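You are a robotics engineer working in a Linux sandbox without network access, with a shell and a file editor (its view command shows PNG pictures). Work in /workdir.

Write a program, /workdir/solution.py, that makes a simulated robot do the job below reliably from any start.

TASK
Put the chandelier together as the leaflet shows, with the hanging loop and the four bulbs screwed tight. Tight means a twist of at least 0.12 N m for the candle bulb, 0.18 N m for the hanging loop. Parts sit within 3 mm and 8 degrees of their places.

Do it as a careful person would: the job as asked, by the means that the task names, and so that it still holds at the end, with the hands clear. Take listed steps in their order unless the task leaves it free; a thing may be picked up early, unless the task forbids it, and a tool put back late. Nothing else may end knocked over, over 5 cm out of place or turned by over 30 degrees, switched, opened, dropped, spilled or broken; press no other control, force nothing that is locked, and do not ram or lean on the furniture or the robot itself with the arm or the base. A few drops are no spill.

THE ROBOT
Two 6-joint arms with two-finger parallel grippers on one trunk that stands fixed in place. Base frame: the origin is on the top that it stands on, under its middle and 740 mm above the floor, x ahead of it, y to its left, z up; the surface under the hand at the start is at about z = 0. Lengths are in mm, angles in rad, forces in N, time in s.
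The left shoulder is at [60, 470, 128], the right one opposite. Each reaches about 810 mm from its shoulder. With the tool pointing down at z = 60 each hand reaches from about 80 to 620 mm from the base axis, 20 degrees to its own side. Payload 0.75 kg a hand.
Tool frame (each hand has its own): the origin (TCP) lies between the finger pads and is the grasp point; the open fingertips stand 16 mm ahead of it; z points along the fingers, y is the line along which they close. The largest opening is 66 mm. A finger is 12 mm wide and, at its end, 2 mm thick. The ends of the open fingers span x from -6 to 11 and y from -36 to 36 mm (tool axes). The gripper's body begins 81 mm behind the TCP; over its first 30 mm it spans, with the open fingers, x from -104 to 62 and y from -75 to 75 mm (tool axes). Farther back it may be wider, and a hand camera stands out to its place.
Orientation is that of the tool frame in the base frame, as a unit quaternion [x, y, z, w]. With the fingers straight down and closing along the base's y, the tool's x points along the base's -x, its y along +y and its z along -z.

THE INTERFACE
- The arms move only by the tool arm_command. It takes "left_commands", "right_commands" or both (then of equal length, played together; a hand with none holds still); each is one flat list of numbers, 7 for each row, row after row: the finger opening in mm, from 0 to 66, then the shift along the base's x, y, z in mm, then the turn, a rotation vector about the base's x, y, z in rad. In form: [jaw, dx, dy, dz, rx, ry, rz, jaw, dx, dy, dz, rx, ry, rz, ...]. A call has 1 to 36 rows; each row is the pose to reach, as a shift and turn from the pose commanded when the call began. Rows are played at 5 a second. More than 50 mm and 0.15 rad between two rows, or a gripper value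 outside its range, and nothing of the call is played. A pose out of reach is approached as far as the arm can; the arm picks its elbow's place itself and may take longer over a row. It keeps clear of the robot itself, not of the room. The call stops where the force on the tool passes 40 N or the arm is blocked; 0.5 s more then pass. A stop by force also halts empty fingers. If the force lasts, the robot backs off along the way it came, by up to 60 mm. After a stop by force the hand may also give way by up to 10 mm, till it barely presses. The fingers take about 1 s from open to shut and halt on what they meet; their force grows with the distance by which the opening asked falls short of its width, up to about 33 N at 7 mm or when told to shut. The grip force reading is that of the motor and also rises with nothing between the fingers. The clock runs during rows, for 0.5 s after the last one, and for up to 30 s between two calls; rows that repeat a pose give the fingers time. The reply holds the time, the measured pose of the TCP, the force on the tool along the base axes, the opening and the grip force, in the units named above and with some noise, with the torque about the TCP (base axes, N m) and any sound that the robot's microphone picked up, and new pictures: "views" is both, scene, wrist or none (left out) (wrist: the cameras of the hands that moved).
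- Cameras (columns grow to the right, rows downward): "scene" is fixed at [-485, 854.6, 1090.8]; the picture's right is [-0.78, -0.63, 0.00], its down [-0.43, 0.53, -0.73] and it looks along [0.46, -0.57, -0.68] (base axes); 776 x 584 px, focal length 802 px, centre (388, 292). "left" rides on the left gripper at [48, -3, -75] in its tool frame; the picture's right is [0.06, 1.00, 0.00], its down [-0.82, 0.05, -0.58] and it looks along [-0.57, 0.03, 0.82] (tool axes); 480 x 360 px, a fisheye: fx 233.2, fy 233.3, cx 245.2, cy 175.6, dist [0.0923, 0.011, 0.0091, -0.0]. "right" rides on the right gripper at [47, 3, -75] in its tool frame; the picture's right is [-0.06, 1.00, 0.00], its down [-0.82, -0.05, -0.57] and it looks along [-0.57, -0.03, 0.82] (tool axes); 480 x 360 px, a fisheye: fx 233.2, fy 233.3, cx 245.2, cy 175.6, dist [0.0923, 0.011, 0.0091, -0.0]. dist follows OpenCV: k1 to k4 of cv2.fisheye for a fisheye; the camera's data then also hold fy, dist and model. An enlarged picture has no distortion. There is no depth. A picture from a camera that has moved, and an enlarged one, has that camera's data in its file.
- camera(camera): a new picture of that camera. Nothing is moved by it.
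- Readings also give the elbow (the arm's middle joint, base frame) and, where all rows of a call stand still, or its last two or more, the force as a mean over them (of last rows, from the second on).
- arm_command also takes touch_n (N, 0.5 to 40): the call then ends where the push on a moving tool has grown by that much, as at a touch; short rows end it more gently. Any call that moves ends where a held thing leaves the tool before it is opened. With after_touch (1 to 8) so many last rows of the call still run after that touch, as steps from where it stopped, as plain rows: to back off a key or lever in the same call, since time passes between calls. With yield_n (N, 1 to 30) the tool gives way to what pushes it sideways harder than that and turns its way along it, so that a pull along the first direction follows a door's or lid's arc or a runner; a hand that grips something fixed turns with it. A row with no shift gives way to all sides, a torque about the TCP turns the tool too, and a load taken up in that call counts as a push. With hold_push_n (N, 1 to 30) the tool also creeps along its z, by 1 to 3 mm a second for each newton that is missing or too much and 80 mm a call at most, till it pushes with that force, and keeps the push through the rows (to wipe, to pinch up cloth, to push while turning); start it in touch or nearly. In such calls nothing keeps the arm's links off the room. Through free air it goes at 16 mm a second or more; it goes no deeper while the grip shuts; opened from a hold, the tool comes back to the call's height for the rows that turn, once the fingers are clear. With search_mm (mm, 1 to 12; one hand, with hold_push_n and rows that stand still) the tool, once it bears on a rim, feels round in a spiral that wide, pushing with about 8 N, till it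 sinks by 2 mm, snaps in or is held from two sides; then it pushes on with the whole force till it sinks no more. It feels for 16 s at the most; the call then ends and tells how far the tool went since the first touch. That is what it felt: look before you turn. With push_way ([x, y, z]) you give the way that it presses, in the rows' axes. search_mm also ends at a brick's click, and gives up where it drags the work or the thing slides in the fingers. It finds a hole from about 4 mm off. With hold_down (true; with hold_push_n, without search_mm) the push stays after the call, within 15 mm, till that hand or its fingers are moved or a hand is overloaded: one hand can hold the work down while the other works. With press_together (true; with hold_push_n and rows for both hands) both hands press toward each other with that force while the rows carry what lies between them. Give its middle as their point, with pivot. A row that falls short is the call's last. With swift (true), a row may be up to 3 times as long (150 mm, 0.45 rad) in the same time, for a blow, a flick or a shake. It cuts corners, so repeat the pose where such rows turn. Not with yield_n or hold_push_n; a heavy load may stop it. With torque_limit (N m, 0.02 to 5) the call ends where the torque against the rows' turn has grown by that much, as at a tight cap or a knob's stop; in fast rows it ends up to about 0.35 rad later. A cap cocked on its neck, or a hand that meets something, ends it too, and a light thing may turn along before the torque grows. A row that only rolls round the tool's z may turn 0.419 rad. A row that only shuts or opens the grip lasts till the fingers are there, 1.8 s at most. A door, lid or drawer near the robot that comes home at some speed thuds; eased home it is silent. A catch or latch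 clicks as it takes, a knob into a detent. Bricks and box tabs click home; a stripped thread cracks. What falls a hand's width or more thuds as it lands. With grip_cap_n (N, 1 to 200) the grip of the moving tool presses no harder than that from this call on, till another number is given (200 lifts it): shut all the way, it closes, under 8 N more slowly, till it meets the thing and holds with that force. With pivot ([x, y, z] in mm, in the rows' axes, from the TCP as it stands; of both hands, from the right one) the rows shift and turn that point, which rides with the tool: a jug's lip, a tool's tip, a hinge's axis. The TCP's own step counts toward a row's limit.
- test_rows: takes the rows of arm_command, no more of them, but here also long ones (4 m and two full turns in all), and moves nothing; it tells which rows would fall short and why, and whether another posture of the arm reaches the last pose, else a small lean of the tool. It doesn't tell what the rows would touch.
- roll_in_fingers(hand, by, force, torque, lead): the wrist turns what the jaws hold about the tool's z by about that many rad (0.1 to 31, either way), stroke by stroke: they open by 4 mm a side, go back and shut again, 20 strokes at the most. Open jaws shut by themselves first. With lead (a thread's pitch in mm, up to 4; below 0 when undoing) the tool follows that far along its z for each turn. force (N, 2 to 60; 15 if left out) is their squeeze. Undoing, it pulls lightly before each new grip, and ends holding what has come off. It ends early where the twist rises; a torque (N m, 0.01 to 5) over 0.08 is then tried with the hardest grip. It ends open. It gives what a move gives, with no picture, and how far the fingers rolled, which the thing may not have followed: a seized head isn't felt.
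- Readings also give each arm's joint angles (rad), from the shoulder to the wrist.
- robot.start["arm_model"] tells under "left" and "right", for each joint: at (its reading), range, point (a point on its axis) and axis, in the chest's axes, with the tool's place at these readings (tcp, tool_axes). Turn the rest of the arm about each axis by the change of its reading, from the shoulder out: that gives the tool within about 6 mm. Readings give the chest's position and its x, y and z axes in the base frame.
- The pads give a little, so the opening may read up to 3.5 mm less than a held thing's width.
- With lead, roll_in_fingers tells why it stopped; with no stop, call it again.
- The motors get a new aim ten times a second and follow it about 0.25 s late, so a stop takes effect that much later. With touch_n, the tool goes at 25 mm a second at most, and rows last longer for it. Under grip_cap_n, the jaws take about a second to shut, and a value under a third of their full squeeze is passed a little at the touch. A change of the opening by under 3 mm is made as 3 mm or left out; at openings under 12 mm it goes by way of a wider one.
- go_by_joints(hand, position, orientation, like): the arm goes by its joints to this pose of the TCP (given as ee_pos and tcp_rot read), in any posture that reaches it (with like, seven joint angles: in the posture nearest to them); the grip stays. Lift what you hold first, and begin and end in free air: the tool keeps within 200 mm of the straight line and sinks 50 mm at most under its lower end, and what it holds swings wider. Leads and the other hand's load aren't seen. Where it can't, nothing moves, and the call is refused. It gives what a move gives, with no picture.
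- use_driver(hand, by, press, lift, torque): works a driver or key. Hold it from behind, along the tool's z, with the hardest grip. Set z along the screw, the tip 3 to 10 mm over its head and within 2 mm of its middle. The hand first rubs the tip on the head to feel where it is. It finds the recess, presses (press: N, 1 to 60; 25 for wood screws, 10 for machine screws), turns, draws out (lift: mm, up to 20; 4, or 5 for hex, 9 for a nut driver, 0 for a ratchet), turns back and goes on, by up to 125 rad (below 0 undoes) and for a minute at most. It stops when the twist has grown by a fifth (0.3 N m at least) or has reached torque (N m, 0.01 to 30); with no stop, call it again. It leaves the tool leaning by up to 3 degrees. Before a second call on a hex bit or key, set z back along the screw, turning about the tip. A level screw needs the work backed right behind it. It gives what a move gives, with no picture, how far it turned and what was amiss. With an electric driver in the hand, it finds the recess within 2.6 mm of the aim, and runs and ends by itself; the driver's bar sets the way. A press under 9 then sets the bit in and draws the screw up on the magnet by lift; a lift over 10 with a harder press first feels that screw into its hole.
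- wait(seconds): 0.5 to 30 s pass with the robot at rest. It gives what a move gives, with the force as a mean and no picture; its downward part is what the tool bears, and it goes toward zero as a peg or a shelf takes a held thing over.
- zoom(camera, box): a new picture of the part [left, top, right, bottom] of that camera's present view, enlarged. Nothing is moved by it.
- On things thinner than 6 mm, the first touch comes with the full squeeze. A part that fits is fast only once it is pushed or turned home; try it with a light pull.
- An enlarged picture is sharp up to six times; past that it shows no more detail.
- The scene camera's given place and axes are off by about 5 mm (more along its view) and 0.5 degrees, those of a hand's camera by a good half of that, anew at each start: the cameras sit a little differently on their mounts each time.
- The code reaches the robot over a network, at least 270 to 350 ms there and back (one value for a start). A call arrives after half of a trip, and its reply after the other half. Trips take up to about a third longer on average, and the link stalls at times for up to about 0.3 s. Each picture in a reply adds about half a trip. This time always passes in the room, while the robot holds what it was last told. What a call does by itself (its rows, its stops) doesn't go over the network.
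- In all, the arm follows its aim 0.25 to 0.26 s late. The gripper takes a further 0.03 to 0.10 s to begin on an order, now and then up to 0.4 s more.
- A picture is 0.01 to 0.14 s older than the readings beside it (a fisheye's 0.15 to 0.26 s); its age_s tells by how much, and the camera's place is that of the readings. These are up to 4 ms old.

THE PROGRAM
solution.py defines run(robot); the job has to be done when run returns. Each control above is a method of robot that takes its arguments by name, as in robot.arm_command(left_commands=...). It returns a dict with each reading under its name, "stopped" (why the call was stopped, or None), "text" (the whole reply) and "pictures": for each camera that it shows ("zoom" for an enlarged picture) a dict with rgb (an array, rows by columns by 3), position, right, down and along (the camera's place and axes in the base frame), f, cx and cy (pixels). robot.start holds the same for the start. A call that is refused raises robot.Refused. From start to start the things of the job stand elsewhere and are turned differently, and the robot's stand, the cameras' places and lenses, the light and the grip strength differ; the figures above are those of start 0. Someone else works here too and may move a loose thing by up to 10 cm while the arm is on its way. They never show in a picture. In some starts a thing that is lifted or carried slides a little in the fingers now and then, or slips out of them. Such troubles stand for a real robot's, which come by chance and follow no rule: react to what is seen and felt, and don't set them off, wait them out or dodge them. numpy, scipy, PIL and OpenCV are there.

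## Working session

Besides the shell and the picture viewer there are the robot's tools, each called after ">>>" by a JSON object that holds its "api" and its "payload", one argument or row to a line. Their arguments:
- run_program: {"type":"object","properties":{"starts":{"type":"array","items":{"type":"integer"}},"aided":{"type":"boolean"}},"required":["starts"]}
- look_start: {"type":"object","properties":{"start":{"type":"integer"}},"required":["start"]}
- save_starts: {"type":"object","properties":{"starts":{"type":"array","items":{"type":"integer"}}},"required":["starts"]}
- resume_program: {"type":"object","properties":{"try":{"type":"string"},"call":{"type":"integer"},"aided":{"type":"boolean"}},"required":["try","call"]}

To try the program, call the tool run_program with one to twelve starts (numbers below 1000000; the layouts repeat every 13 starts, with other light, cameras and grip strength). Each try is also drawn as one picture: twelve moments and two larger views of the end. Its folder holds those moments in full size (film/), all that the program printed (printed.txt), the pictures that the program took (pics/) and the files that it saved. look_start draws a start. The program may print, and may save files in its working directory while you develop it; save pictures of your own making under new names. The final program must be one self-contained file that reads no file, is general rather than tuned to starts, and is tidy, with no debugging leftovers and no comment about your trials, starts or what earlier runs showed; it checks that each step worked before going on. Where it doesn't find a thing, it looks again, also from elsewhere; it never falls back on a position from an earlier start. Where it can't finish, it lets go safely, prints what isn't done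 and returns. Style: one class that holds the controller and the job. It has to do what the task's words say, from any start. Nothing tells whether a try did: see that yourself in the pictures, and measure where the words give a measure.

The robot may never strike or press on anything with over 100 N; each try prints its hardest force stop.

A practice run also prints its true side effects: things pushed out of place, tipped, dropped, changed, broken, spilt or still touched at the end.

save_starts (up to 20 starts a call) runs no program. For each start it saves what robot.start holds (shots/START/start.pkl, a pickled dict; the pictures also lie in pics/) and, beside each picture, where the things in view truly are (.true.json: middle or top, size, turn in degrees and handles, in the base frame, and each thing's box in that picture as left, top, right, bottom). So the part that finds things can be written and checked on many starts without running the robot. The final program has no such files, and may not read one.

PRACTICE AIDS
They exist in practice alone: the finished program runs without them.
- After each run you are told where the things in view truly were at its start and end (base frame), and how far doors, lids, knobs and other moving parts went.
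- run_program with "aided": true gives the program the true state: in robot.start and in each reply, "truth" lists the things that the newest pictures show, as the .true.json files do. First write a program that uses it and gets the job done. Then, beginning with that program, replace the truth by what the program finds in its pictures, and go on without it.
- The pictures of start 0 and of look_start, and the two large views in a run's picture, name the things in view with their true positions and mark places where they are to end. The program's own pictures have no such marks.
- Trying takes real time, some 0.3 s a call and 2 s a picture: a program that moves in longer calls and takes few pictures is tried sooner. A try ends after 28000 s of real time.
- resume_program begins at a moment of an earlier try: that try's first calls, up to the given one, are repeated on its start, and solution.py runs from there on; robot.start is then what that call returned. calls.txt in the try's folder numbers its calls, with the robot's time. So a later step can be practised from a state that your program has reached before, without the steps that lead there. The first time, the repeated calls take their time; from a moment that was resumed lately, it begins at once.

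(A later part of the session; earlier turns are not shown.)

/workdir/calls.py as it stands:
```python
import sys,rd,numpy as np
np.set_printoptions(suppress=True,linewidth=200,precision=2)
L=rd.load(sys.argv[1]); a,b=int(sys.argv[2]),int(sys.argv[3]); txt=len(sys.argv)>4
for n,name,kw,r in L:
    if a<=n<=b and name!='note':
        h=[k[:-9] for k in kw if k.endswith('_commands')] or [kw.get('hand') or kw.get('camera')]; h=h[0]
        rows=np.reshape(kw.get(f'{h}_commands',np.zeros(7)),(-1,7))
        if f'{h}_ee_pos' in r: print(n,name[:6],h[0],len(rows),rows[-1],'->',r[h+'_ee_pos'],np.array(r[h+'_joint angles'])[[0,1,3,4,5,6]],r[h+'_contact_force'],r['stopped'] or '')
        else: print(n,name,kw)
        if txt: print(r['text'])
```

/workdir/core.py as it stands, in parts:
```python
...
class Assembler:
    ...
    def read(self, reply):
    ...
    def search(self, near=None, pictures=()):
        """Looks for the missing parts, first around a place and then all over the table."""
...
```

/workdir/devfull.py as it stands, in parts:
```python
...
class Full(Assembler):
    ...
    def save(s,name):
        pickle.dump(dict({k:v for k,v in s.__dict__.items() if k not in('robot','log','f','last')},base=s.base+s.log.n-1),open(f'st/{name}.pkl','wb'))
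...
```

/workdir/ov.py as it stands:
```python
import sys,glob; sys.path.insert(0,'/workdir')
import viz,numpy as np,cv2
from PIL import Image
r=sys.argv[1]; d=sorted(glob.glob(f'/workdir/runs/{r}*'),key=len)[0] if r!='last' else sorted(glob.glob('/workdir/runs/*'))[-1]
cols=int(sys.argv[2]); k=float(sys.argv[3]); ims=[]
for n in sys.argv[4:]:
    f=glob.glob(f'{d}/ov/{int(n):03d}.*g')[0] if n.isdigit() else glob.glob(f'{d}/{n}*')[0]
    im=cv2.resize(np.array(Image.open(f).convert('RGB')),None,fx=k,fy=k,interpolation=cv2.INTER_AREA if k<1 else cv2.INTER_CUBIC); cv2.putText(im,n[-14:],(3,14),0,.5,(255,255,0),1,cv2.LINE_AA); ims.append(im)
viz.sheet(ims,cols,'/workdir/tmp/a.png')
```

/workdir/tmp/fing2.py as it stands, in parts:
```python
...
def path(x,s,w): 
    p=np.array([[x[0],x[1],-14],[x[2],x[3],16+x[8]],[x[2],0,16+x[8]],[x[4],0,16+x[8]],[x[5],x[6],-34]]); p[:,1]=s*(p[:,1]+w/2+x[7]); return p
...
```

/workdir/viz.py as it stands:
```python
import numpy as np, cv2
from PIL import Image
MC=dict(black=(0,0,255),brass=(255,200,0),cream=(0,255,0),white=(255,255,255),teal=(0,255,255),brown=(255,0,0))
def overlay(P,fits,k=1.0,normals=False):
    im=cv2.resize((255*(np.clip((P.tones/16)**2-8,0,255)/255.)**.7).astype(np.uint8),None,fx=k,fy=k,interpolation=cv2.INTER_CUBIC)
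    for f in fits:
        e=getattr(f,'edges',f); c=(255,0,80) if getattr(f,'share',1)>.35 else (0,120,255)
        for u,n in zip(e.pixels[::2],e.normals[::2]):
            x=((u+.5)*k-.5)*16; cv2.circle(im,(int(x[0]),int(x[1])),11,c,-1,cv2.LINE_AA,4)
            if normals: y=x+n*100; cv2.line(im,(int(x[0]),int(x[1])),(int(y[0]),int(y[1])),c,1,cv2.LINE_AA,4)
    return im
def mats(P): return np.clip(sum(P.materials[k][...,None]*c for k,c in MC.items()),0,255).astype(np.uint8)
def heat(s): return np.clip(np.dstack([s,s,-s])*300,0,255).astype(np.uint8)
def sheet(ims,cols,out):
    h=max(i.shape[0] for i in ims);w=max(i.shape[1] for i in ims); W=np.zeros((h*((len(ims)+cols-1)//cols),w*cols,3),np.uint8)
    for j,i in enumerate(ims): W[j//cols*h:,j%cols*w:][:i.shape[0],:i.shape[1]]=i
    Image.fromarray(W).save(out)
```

View /workdir/runs/028_start4/film.png

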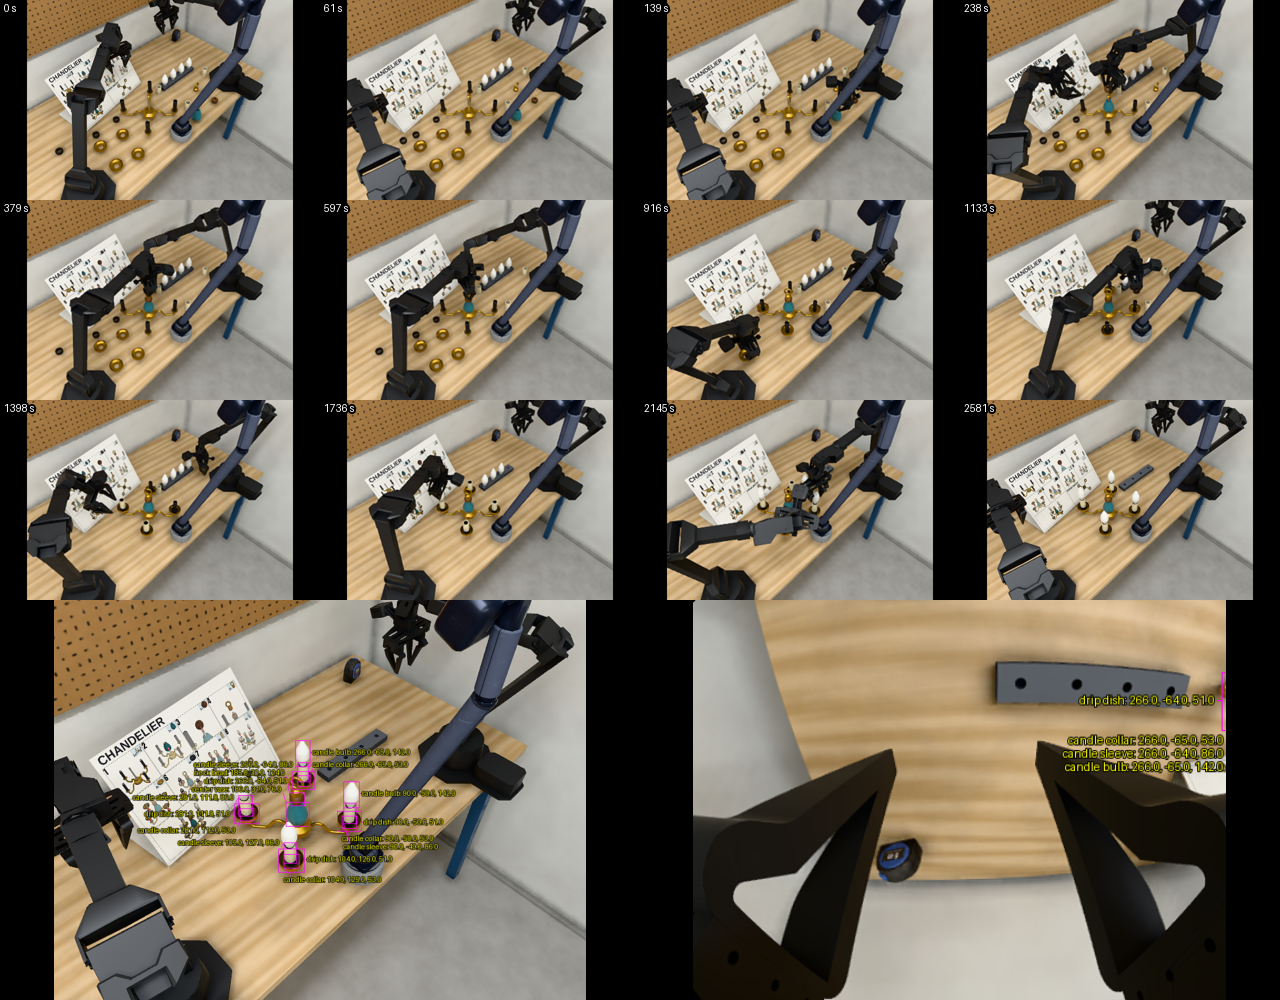

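```bash
cd /workdir; for s in 1 10; do sed -n '/SCREW/,/SETBACK/p' runs/028_start$s/dev.txt | sed '/SETBACK/q' | grep -v settle | cut -c1-170 | tail -22; done
```

```text
[181]     pic 60 l frame:0.90 bulb:0.58 bulb:0.66 bulb:0.82 vase:0.58 loop:0.72 bead:0.99 collar:0.89 sleeve:0.70
[181]    look True loop at [ -0.1  -0.2 141.9] tilt [-0.2  1.3]  frame [180.4  29. ] 0.5 F [2.6, -7.1, 3.2]
[184]   stroke left q6 -2.69 M [-0.16, -0.04, -0.02] F [0.3, 2.8, -1.1] w 25.7
[187]     pic 61 l frame:0.91 bulb:0.63 bulb:0.66 bulb:0.83 vase:0.60 loop:0.70 bead:0.98 collar:0.89 sleeve:0.72
[187]    look True loop at [ -0.1  -0.2 141.1] tilt [-0.5  1.7]  frame [180.5  29. ] 0.4 F [0.7, -2.6, 0.4]
[191]   stroke left q6 -2.69 M [-0.16, -0.08, 0.09] F [0.4, 2.3, -0.3] w 25.6
[194]     pic 62 l frame:0.90 bulb:0.60 bulb:0.71 bulb:0.79 vase:0.60 loop:0.60 bead:0.98 collar:1.00 sleeve:0.84
[194]    look True loop at [ -0.2  -0.1 140.7] tilt [-0.3  1.8]  frame [180.5  28.8] 0.5 F [-0.1, -0.7, -1.0]
[197]   stroke left q6 -2.7 M [0.03, -0.01, 0.0] F [1.0, -1.4, -0.6] w 24.8
[200]     pic 63 l frame:0.90 bulb:0.58 bulb:0.63 bulb:0.77 vase:0.56 loop:0.53 bead:0.91 collar:0.75 sleeve:0.71
[200]    look True loop at [ -0.2  -0.1 139.8] tilt [-0.2  1.3]  frame [180.4  28.9] 0.5 F [0.4, -1.3, -0.6]
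[204]   stroke left q6 -2.69 M [0.07, -0.03, 0.15] F [0.6, -3.4, 1.0] w 24.8
[207]     pic 64 l frame:0.90 bulb:0.59 bulb:0.72 bulb:0.93 vase:0.61 loop:0.55 bead:0.90 collar:0.80 sleeve:0.73
[207]    look True loop at [ -0.1  -0.  139. ] tilt [-0.2  1.1]  frame [180.3  28.8] 0.5 F [-0.4, -4.1, 0.5]
[211]   stroke left q6 -2.69 M [-0.16, -0.23, 0.01] F [0.4, 0.9, 0.4] w 24.8
[214]     pic 65 l frame:0.90 bulb:0.62 bulb:0.73 bulb:0.93 vase:0.60 loop:0.53 bead:0.93 collar:0.94 sleeve:0.71
[214]    look True loop at [ -0.1   0.  138.3] tilt [-0.2  0.9]  frame [180.4  29. ] 0.5 F [0.1, -3.2, 1.6]
[219]   STOPPED stopped in row 5 (left hand): the torque grew by the amount asked; the commanded pose is now the measured one
[219]   stroke left q6 -0.01 M [0.0, 0.0, -0.26] F [0.4, 0.0, 0.3] w 24.8
[222]     pic 66 l frame:0.81 vase:0.64 dish:0.95 dish:0.81 loop:0.33 bead:0.82 collar:0.85 collar:0.90 collar:0.91
[222]    look False loop at [  0.1  -0.  138.5] tilt [0.2 0.5]  frame [180.2  29.4] 0.6 F [1.3, -0.9, -1.0]
[222] SETBACK the loop is no longer on its seat
[174]     pic 60 l frame:0.87 bulb:0.80 bulb:0.59 bulb:0.86 vase:0.58 loop:0.77 bead:0.97 collar:0.60 sleeve:0.55
[174]    look True loop at [ -0.1  -0.3 141.6] tilt [0.2 0.2]  frame [182.9  29.7] 0.4 F [1.4, -7.9, 1.6]
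[178]   stroke left q6 -2.59 M [-0.3, 0.04, 0.1] F [0.3, 1.4, 0.7] w 25.8
[181]     pic 61 l frame:0.84 bulb:0.69 bulb:0.56 bulb:0.88 vase:0.60 loop:0.75 bead:0.96 collar:0.59 sleeve:0.50
[181]    look True loop at [ -0.1  -0.4 140.6] tilt [0.1 0.3]  frame [182.9  29.8] 0.4 F [1.3, -5.6, 0.6]
[183]   stroke left q6 -2.6 M [0.02, 0.12, -0.04] F [0.6, -2.6, 1.0] w 25.8
[186]     pic 62 l frame:0.87 bulb:0.69 bulb:0.56 bulb:0.86 vase:0.62 loop:0.70 bead:0.91 collar:0.66 sleeve:0.49
[186]    look True loop at [  0.   -0.5 139.5] tilt [0.1 0.3]  frame [182.8  29.8] 0.4 F [1.7, -6.4, 2.1]
[189]   stroke left q6 -2.59 M [-0.23, 0.0, 0.11] F [0.5, 0.5, -0.3] w 25.8
[192]     pic 63 l frame:0.89 bulb:0.58 bulb:0.56 bulb:0.82 vase:0.63 loop:0.70 bead:0.97 collar:0.67 sleeve:0.48
[192]    look True loop at [  0.   -0.5 138.8] tilt [0.1 0.2]  frame [182.8  29.8] 0.4 F [1.6, -5.0, 1.3]
[195]   stroke left q6 -2.6 M [0.2, -0.05, -0.02] F [3.2, -9.8, 3.0] w 25.8
[198]     pic 64 l frame:0.89 bulb:0.71 bulb:0.55 bulb:0.88 vase:0.62 loop:0.74 bead:0.95 collar:0.67 sleeve:0.61
[198]    look True loop at [  0.   -0.6 137.9] tilt [0.  0.4]  frame [182.9  29.8] 0.4 F [1.5, -3.5, 0.4]
[203]   stroke left q6 -2.59 M [-0.12, 0.06, 0.0] F [-0.6, 1.3, -0.4] w 25.8
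[206]     pic 65 l frame:0.89 bulb:0.65 bulb:0.56 bulb:0.83 vase:0.59 loop:0.61 bead:0.95 collar:0.63 sleeve:0.58
[206]    look True loop at [  0.2  -0.7 136.8] tilt [0.  0.3]  frame [182.9  29.8] 0.4 F [2.0, -4.8, 1.2]
[209]   STOPPED stopped in row 10 (left hand): the torque grew by the amount asked; the commanded pose is now the measured one
[209]   stroke left q6 -0.31 M [0.12, 0.07, -0.26] F [0.9, -1.6, 0.9] w 24.9
[212]     pic 66 l frame:0.66 vase:0.45 dish:0.93 dish:0.77 loop:0.33 bead:0.92 collar:0.89 collar:0.87 collar:0.09 collar:0.88
[212]    look False loop at [  0.2  -0.4 137.3] tilt [0.2 0.2]  frame [182.9  30.1] 0.5 F [-2.1, 6.2, -3.3]
[212] SETBACK the loop is no longer on its seat
```

```bash
cd /workdir && python ov.py 028_start1 4 0.7 64 65 66 67 && cp tmp/a.png tmp/b.png && python ov.py 028_start10 4 0.7 64 65 66 67 && python -c "
from PIL import Image; import numpy as np
Image.fromarray(np.vstack([np.array(Image.open('tmp/b.png')),np.array(Image.open('tmp/a.png'))])).save('tmp/a.png')"; python - <<'EOF'
import os,re,glob
d='/workdir/runs/028_start4'; L=open(d+'/dev.txt').read().split('\n'); t0=None; last=None
for i,l in enumerate(L):
    if 'STEP' in l or 'SCREW' in l or 'END' in l:
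        for m in L[i::-1]:
            k=re.search(r'pic (\d+)',m)
            if k: break
        t=os.path.getmtime(f'{d}/ov/{int(k[1]):03d}.jpg'); t0=t0 or t; print(l[:50],'pic',k[1],'real',round(t-t0))
EOF
```

```text
[36] STEP 0 vase t 111.1 cpu 25 pic 16 real 0
[69] STEP 1 bead t 200.8 cpu 28 pic 28 real 118
[99] STEP 2 loop t 259.2 cpu 30 pic 40 real 173
[128]  SCREW pic 52 real 232
[227] STEP 3 dish t 634.0 cpu 38 pic 66 real 792
[259] STEP 4 dish t 703.4 cpu 41 pic 78 real 882
[291] STEP 5 dish t 764.5 cpu 43 pic 90 real 945
[333] STEP 6 dish t 855.8 cpu 46 pic 102 real 1039
[391] STEP 7 collar t 963.4 cpu 50 pic 119 real 1148
[422] STEP 8 collar t 1025.4 cpu 52 pic 131 real 1214
[461] STEP 9 collar t 1097.0 cpu 55 pic 143 real 1292
[495] STEP 10 collar t 1170.9 cpu 57 pic 155 real 1383
[531] STEP 11 sleeve t 1237.6 cpu 59 pic 167 real 1456
[562] STEP 12 sleeve t 1308.5 cpu 63 pic 179 real 1534
[596] STEP 13 sleeve t 1378.2 cpu 65 pic 191 real 1606
[626] STEP 14 sleeve t 1440.2 cpu 68 pic 203 real 1678
[657] STEP 15 bulb t 1498.1 cpu 71 pic 215 real 1752
[691]  SCREW pic 227 real 1843
[747] STEP 16 bulb t 1773.7 cpu 77 pic 236 real 2251
[790]  SCREW pic 248 real 2398
[841] STEP 17 bulb t 2051.6 cpu 83 pic 256 real 2780
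[874]  SCREW pic 268 real 2884
[930] STEP 18 bulb t 2313.4 cpu 88 pic 277 real 3328
[963]  SCREW pic 289 real 3431
[1018] END t 2581.0 cpu 93 pics 297 pic 297 real 3808
```

View /workdir/tmp/a.png

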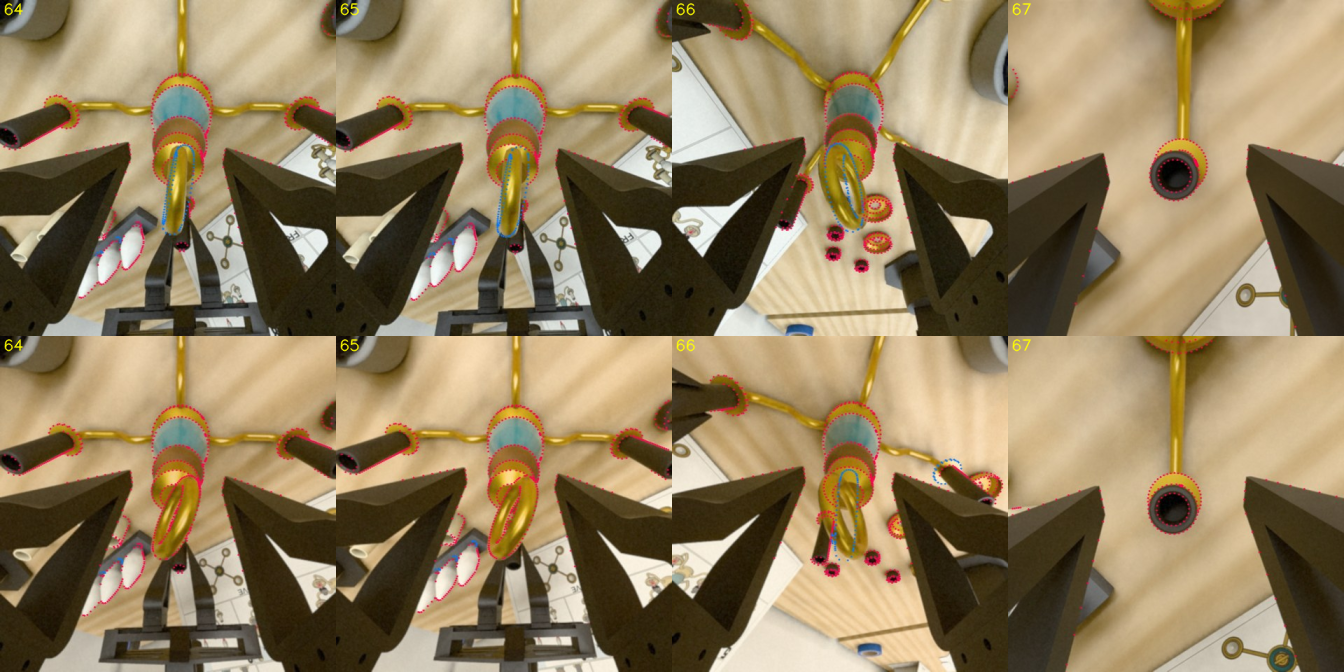

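```bash
cd /workdir && f=runs/028_start4/dev.txt; sed -n '/STEP 15/,/STEP 17/p' $f | grep -v "settle\| pic " | cut -c1-175; grep -c "entered" $f; grep "let go\|SETBACK\|searched" $f | cut -c1-100; grep -B12 "SETBACK" $f | cut -c1-150
```

```text
[657] STEP 15 bulb t 1498.1 cpu 71
[658]  pick bulb right [ 269.6 -365.5] lean 0.6 hd 110 cost 1.5
[669]  picked held [ 0.3 -0.1  3.6] lean 0.62 w 33.0 f 19.9
[669]   park left
[674]   watch True left [ 54.5 215.4 113.4]
[676]    look True bulb at [ -1.    0.  132.4] tilt [-0.4 -0.8] held [ 0.9 -0.1  3.9] lean 0.60 w 33.0 f 20.1 frame [186.8  31.3] -3.1 F [0.6, 5.5, 0.7]
[683]    look True bulb at [ -0.    0.3 120.1] tilt [0.4 0. ] held [ 0.8 -0.1  4. ] lean 0.61 w 33.0 f 20.4 frame [186.8  31.4] -3.1 F [1.1, 3.4, 2.0]
[686]    look True bulb at [  0.2  -0.6 106.3] tilt [0.5 0.7] held [ 0.6 -0.1  4. ] lean 0.59 w 33.0 f 19.5 frame [186.8  31.7] -2.8 F [-4.1, -9.8, -1.4]
[686]   entered
[687]   let go at [ 0.4  1.3 -0.1] F [4.7, 10.2, 3.3]
[691]    look True bulb at [  0.4   0.1 106.6] tilt [0.2 0.2]  frame [186.9  31.6] -2.6 F [-5.0, -13.4, -5.5]
[691]  SCREW
[691]   park right
[695]    look True bulb at [  0.4  -0.1 106.5] tilt [0.2 0.1]  frame [187.   31.5] -2.6 F [1.7, -3.7, 0.9]
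[698]    look True bulb at [  0.4  -0.1 106.5] tilt [0.2 0.1]  frame [187.3  31.6] -2.8 F [2.4, -4.5, 1.6]
[702]   stroke left q6 -1.56 M [-0.16, -0.05, 0.03] F [-1.9, 2.3, 0.3] w 33.0
[705]    look True bulb at [  0.4  -0.1 105. ] tilt [0.4 0.3]  frame [187.3  32. ] -2.4 F [0.1, -0.9, 0.4]
[708]   stroke left q6 -1.55 M [0.11, -0.05, 0.06] F [3.4, -5.3, 1.7] w 32.6
[711]    look True bulb at [  0.4  -0.1 103.5] tilt [0.5 0.4]  frame [187.7  31.7] -3.1 F [0.6, -0.8, 0.0]
[714]   stroke left q6 -1.55 M [-0.15, -0.2, -0.01] F [-1.6, 2.5, -0.3] w 32.6
[717]    look True bulb at [  0.4  -0.2 102.3] tilt [0.5 0.4]  frame [188.   32.4] -2.7 F [2.2, -2.0, 0.3]
[721]   stroke left q6 -1.55 M [-0.02, -0.12, 0.04] F [-1.4, 2.1, -0.8] w 33.0
[724]    look True bulb at [  0.4  -0.2 100.9] tilt [0.6 0.4]  frame [188.   32.2] -3.1 F [-1.4, 1.9, -1.4]
[727]   stroke left q6 -1.55 M [-0.03, 0.0, 0.1] F [-0.3, -1.1, 0.0] w 32.6
[730]    look True bulb at [ 0.3 -0.2 99.7] tilt [0.6 0.4]  frame [188.   32.4] -3.0 F [-0.9, 2.0, -1.6]
[732]   stroke left q6 -1.55 M [0.17, 0.08, 0.12] F [1.8, -2.8, -0.6] w 32.6
[735]    look True bulb at [ 0.3 -0.3 98.5] tilt [0.6 0.4]  frame [188.1  32.5] -3.1 F [-0.3, 1.7, -1.6]
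[737]   STOPPED stopped in row 3 (left hand): the torque grew by the amount asked; the commanded pose is now the measured one
[737]   stroke left q6 1.53 M [-0.11, 0.05, -0.3] F [0.8, 2.3, 1.7] w 33.0
[740]    look True bulb at [ 0.3 -0.3 98.5] tilt [0.7 0.5]  frame [187.7  32.5] -2.9 F [-1.9, 2.8, -0.9]
[744]   STOPPED stopped in row 3 (left hand): the torque grew by the amount asked; the commanded pose is now the measured one
[744]   stroke left q6 1.5 M [-0.05, -0.11, -0.31] F [-0.7, 1.1, -0.6] w 32.3
[747] STEP 16 bulb t 1773.7 cpu 77
[748]  pick bulb right [ 270.2 -299.3] lean 0.5 hd 110 cost 1.11
[760]  picked held [-0.3 -0.3  3.8] lean 0.53 w 33.0 f 19.7
[765]   watch True left [169.6 143.9 112.5]
[767]    look True bulb at [ -2.8  -1.8 132.3] tilt [-0.1  0.2] held [0.2 0.1 1.1] lean 0.52 w 33.0 f 20.1 frame [188.1  31. ] -1.7 F [-0.3, 0.7, -1.3]
[772]    look True bulb at [ -0.2   0.9 118.4] tilt [-0.2 -0.1] held [0.1 0.  1.4] lean 0.52 w 33.0 f 19.9 frame [188.1  30.9] -1.7 F [-0.2, 5.5, 1.7]
[782]    look True bulb at [  0.2  -0.9 108.2] tilt [-0.3  0.5] held [0.1 0.2 0.2] lean 0.51 w 32.6 f 18.9 frame [187.6  30.8] -1.5 F [-0.4, -8.6, -2.8]
[782]   entered
[786]   let go at [0.1 1.  1.4] F [0.3, 4.3, 4.5]
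[790]    look True bulb at [  0.3  -0.1 107.1] tilt [0.3 0. ]  frame [187.6  31.2] -1.8 F [-0.4, -0.7, 0.2]
[790]  SCREW
[790]   park right
[794]    look True bulb at [  0.2  -0.1 107. ] tilt [0.2 0.1]  frame [187.4  30.9] -2.1 F [-0.5, 1.2, -1.1]
[797]    look True bulb at [  0.1  -0.1 106.9] tilt [0.2 0.1]  frame [188.4  31. ] -2.1 F [0.6, -0.1, -1.3]
[800]   stroke left q6 -1.55 M [-0.03, 0.07, 0.1] F [-1.7, 1.9, 1.5] w 33.0
[803]    look True bulb at [  0.1  -0.1 105.7] tilt [0.3 0.1]  frame [188.6  31.1] -1.9 F [0.3, -0.3, -1.8]
[809]   stroke left q6 -1.55 M [0.46, -0.04, 0.08] F [-0.5, -0.5, 2.9] w 33.0
[812]    look True bulb at [  0.1  -0.1 103.9] tilt [0.5 0.1]  frame [188.6  31.3] -1.4 F [0.1, 1.0, -1.2]
[814]   stroke left q6 -1.55 M [-0.06, -0.07, -0.07] F [-1.5, 2.6, -0.4] w 33.0
[817]    look True bulb at [  0.1  -0.1 102.6] tilt [0.6 0.1]  frame [188.5  31.5] -1.3 F [0.3, 1.8, -1.1]
[820]   stroke left q6 -1.55 M [0.26, -0.09, 0.09] F [1.2, -5.1, 3.7] w 32.6
[823]    look True bulb at [  0.2  -0.  100.8] tilt [0.9 0.2]  frame [188.5  31.1] -0.8 F [0.0, 1.2, -0.3]
[826]   stroke left q6 -1.55 M [-0.13, 0.0, 0.08] F [-1.4, 3.8, 1.1] w 32.6
[829]    look True bulb at [  0.1   0.  100.1] tilt [0.6 0.1]  frame [188.4  31.3] -1.2 F [-0.1, 0.3, -0.9]
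[832]   STOPPED stopped in row 30 (left hand): the torque grew by the amount asked; the commanded pose is now the measured one
[832]   stroke left q6 -1.52 M [0.07, 0.09, -0.33] F [0.9, 0.2, -0.2] w 32.6
[835]    look True bulb at [ 0.1  0.  99.2] tilt [ 0.4 -0.1]  frame [188.1  31.1] -2.4 F [0.8, -1.3, -0.1]
[838]   STOPPED stopped in row 4 (left hand): the torque grew by the amount asked; the commanded pose is now the measured one
[838]   stroke left q6 1.31 M [0.0, 0.15, -0.26] F [-0.3, -1.2, -0.1] w 32.0
[841] STEP 17 bulb t 2051.6 cpu 83
19
[36]  searched, missing []
[65]   let go at [0.1 1.2 1.8] F [0.5, 2.1, -1.0]
[95]   let go at [0.3 0.7 0.2] F [0.6, 3.0, 0.1]
[124]   let go at [ 0.5 -0.  -0.6] F [-0.2, -0.2, -2.4]
[255]   let go at [ 0.6 -0.5  0.7] F [2.3, -2.5, 0.1]
[287]   let go at [ 0.4 -0.8  0.6] F [1.5, -6.1, 0.0]
[329]   let go at [ 0.1 -1.5  1.4] F [1.0, -4.3, 0.7]
[347] SETBACK the dish is not where it was expected
[358]  searched, missing []
[387]   let go at [ 0.5 -0.4  1.6] F [-1.5, 3.9, -1.8]
[418]   let go at [-1.1  0.1  5.7] F [1.0, -0.8, -0.4]
[457]   let go at [ 0.3 -0.   6. ] F [-0.7, -2.3, -1.8]
[491]   let go at [0.2 0.4 8.5] F [-1.1, 4.2, -0.5]
[527]   let go at [ 0.8 -0.2  8. ] F [1.1, -2.9, -0.8]
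[558]   let go at [-0.4  0.1  1.5] F [0.8, 1.0, -0.5]
[592]   let go at [0.6 1.3 1. ] F [0.1, 2.7, 0.2]
[622]   let go at [-1.3  0.8  1.2] F [-1.9, 1.2, 1.1]
[653]   let go at [0.3 0.2 1.1] F [0.8, -0.6, -1.3]
[687]   let go at [ 0.4  1.3 -0.1] F [4.7, 10.2, 3.3]
[786]   let go at [0.1 1.  1.4] F [0.3, 4.3, 4.5]
[870]   let go at [-2.1  1.6 -0.1] F [-0.2, 5.0, 4.4]
[959]   let go at [1.9 0.5 0.2] F [3.4, 5.7, 3.8]
[325]     pic 99 l frame:0.86 dish:0.81 sleeve:0.50
[326]     pic 100 r frame:0.73 vase:0.77 dish:0.48 dish:0.91 dish:0.33 loop:0.97 bead:0.77 collar:0.59 collar:0.46
[326]    look True dish at [ -0.5   0.8 106.5] tilt [ 0.3 -0.6] held [1.4 0.2 7.2] lean 0.29 w 56.1 f 19.7 frame [187.   31.2] -1.1 F [-0.2, 4.5, 0.1]
[326]   entered
[329]   let go at [ 0.1 -1.5  1.4] F [1.0, -4.3, 0.7]
[332]     pic 101 l frame:0.95 dish:0.92 sleeve:0.74
[333]     pic 102 r frame:0.75 vase:0.71 dish:0.75 dish:0.90 sleeve:1.00
[333]    look True dish at [-0.2 -0.4 42.4] tilt [ 0.1 -0. ]  frame [187.2  31.8] -1.3 F [0.0, -2.4, -2.3]
[333] STEP 6 dish t 855.8 cpu 46
[344]  pick dish left [ 85.8 318.8] lean -0.35 hd 290 cost 1.76
[346]     pic 103 l dish:0.00 collar:0.91
[347]     pic 104 l dish:0.03
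[347] SETBACK the dish is not where it was expected
```

```bash
cd /workdir && cut -c1-200 runs/026_start9/printed.txt | tail -12; grep -l "torque grew" runs/*/printed.txt; grep -B3 -A4 "torque grew" runs/0[12]*/printed.txt | cut -c1-220; python calls.py /workdir/runs/028_start4 736 738 t | cut -c1-400 | head -60
```

```text
stroke 2 [([93.0, -56.0, 147.0], -111.0, 0, [103.0, 191.0])] est 103.7 [-0.01 -0.  ] (array([184.,  29.]), np.float64(-1.6)) q6 -1.24
    [0.03, -0.02, 0.05, 0.09, -0.06, 0.06, 0.11, 0.01, 0.06, -0.05, -0.05, 0.08] 151.4 32.0 []
stroke 3 [([93.0, -57.0, 146.0], 69.0, 0, [102.0, 190.0])] est 102.2 [-0.01 -0.  ] (array([184.,  29.]), np.float64(-1.3)) q6 -1.24
    [0.04, 0.05, 0.01, 0.0, -0.12, 0.06, 0.04, -0.02, 0.03, 0.07, 0.05, 0.07] 150.8 32.4 []
stroke 4 [([92.0, -56.0, 145.0], -110.0, 0, [101.0, 189.0])] est 101.3 [-0.01 -0.  ] (array([184.,  29.]), np.float64(-2.1)) q6 -1.23
    [-0.05, -0.03, -0.01, 0.0, -0.02, -0.05, 0.06, -0.04, -0.08, -0.02, 0.1, -0.02] 149.1 32.0 []
stroke 5 [([93.0, -57.0, 144.0], 69.0, 0, [100.0, 188.0])] est 100.5 [-0. -0.] (array([183.9,  28.8]), np.float64(-1.6)) q6 -1.24
    [0.1, 0.07, 0.06, 0.04, 0.07, 0.09, -0.1, 0.14, 0.09, -0.01, 0.17, 0.11] 149.1 32.8 []
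stroke 6 [([91.0, -55.0, 142.0], -112.0, 0, [98.0, 186.0])] est 101.2 [ 0.03 -0.01] (array([184.5,  28.7]), np.float64(-2.9)) q6 -1.23
  STOPPED stopped in row 5 (right hand): the held thing left the tool; the commanded pose is now the measured one
    [0.29, 0.45, 0.44, 0.61, 0.57, 0.52, 0.08, 0.17, -0.06] 146.8 0.0 []
[([110.0, -46.0, 142.0], -128.0, 0, [98.0, 186.0])] 1215.000000000001
runs/020_start9/printed.txt
runs/020_start9/printed.txt-   loop [  1.17  -0.57 139.65] 0.26 frame (array([184.6,  28.1]), np.float64(-4.8)) 0.78
runs/020_start9/printed.txt-stroke 9 3.13 r tcp [188.   25.8 161.5] err [0. 0. 0.] [0. 0. 0.] F [3.1, 7.1, 5.1] M [-0.22, -0.07, 0.1] w 25.4 32.6 t 474.7 call 170
runs/020_start9/printed.txt-   loop [  1.1   -0.79 139.  ] 0.27 frame (array([184.7,  27.8]), np.float64(-5.6)) 0.78
runs/020_start9/printed.txt:  STOPPED stopped in row 7 (right hand): the torque grew by the amount asked; the commanded pose is now the measured one
runs/020_start9/printed.txt-stroke 10 0.77 r tcp [184.7  28.8 158.4] err [0. 0. 0.] [0. 0. 0.] F [2.3, 7.2, 3.8] M [-0.2, 0.15, -0.21] w 25.0 32.6 t 495.5 call 178
runs/020_start9/printed.txt-   loop [  0.35  -0.95 138.14] 0.38 frame (array([185.1,  28.6]), np.float64(-9.4)) 0.18
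736 arm_co l 8 [0. 0. 0. 0. 0. 0. 0.] -> [279.6, 125.1, 148.0] [0.99 0.21 1.56 0.03 1.4  1.58] [0.2, 0.8, -0.5] 
clock: 1748.6
left_ee_pos: [279.6, 125.1, 148.0]
left_tcp_rot: [-0.295, 0.955, 0.011, -0.017]
left_contact_force: [0.2, 0.8, -0.5]
left_mean force: [-0.17, 1.07, -0.15]
left_moment: [0.12, 0.06, -0.07]
left_gripper_width: 33.0
left_grasp_force: 19.5
left_joint angles: [0.99, 0.211, 0.0, 1.564, 0.028, 1.396, 1.585]
left_elbow: [127.1, 368.9, 408.9]
right_ee_pos: [260.7, -424.5, 240.9]
right_tcp_rot: [0.006, 1.0, 0.017, 0.004]
right_contact_force: [-0.4, -0.1, 0.0]
right_mean force: [-0.04, -0.04, 0.06]
right_moment: [0.02, -0.01, 0.0]
right_gripper_width: 42.8
right_grasp_force: 0.1
right_joint angles: [0.192, -0.517, 0.0, 2.012, 0.031, 1.632, 0.206]
right_elbow: [-34.9, -488.1, 417.9]
left joints allow a turn about the tool's z of: [4.538, -1.396]
chest position: [0.0, 0.1, 128.1]
chest axes: [[1.0, 0.0, 0.0], [0.0, 1.0, 0.0], [0.0, 0.0, 1.0]]
737 arm_co l 32 [ 0.   -2.45 -0.82 -2.3   0.08  0.04  3.14] -> [280.4, 125.0, 147.5] [0.99 0.21 1.56 0.03 1.4  1.53] [0.8, 2.3, 1.7] stopped in row 3 (left hand): the torque grew by the amount asked; the commanded pose is now the measured one
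clock: 1749.9
left_ee_pos: [280.4, 125.0, 147.5]
left_tcp_rot: [-0.269, 0.963, 0.01, -0.016]
left_contact_force: [0.8, 2.3, 1.7]
left_moment: [-0.11, 0.05, -0.3]
left_gripper_width: 33.0
left_grasp_force: 19.5
left_joint angles: [0.99, 0.213, 0.0, 1.564, 0.026, 1.395, 1.527]
left_elbow: [127.1, 367.9, 408.9]
right_ee_pos: [260.7, -424.5, 240.9]
right_tcp_rot: [0.006, 1.0, 0.017, 0.004]
right_contact_force: [0.1, -0.3, 0.1]
right_moment: [-0.01, 0.02, 0.02]
right_gripper_width: 42.8
right_grasp_force: 0.1
right_joint angles: [0.192, -0.517, 0.0, 2.012, 0.031, 1.632, 0.206]
right_elbow: [-34.9, -488.1, 417.9]
left joints allow a turn about the tool's z of: [4.538, -1.396]
chest position: [0.0, 0.1, 128.1]
chest axes: [[1.0, 0.0, 0.0], [0.0, 1.0, 0.0], [0.0, 0.0, 1.0]]
stopped in row 3 (left hand): the torque grew by the amount asked; the commanded pose is now the measured one
738 arm_co l 6 [54.  0.  0.  0.  0.  0.  0.] -> [280.8, 124.4, 147.8] [0.99 0.21 1.56 0.03 1.39 1.53] [1.4, -1.7, 0.3] 
clock: 1752.1
left_ee_pos: [280.8, 124.4, 147.8]
left_tcp_rot: [-0.271, 0.962, 0.008, -0.017]
left_contact_force: [1.4, -1.7, 0.3]
left_mean force: [0.59, -0.72, 0.58]
left_moment: [0.08, 0.03, -0.08]
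left_gripper_width: 54.1
left_grasp_force: 0.2
left_joint angles: [0.99, 0.213, 0.0, 1.564, 0.028, 1.389, 1.532]
left_elbow: [126.9, 368.9, 409.0]
right_ee_pos: [260.7, -424.5, 240.9]
right_tcp_rot: [0.006, 1.0, 0.017, 0.004]
right_contact_force: [0.0, 0.3, -0.3]
right_mean force: [0.11, 0.06, -0.01]
```

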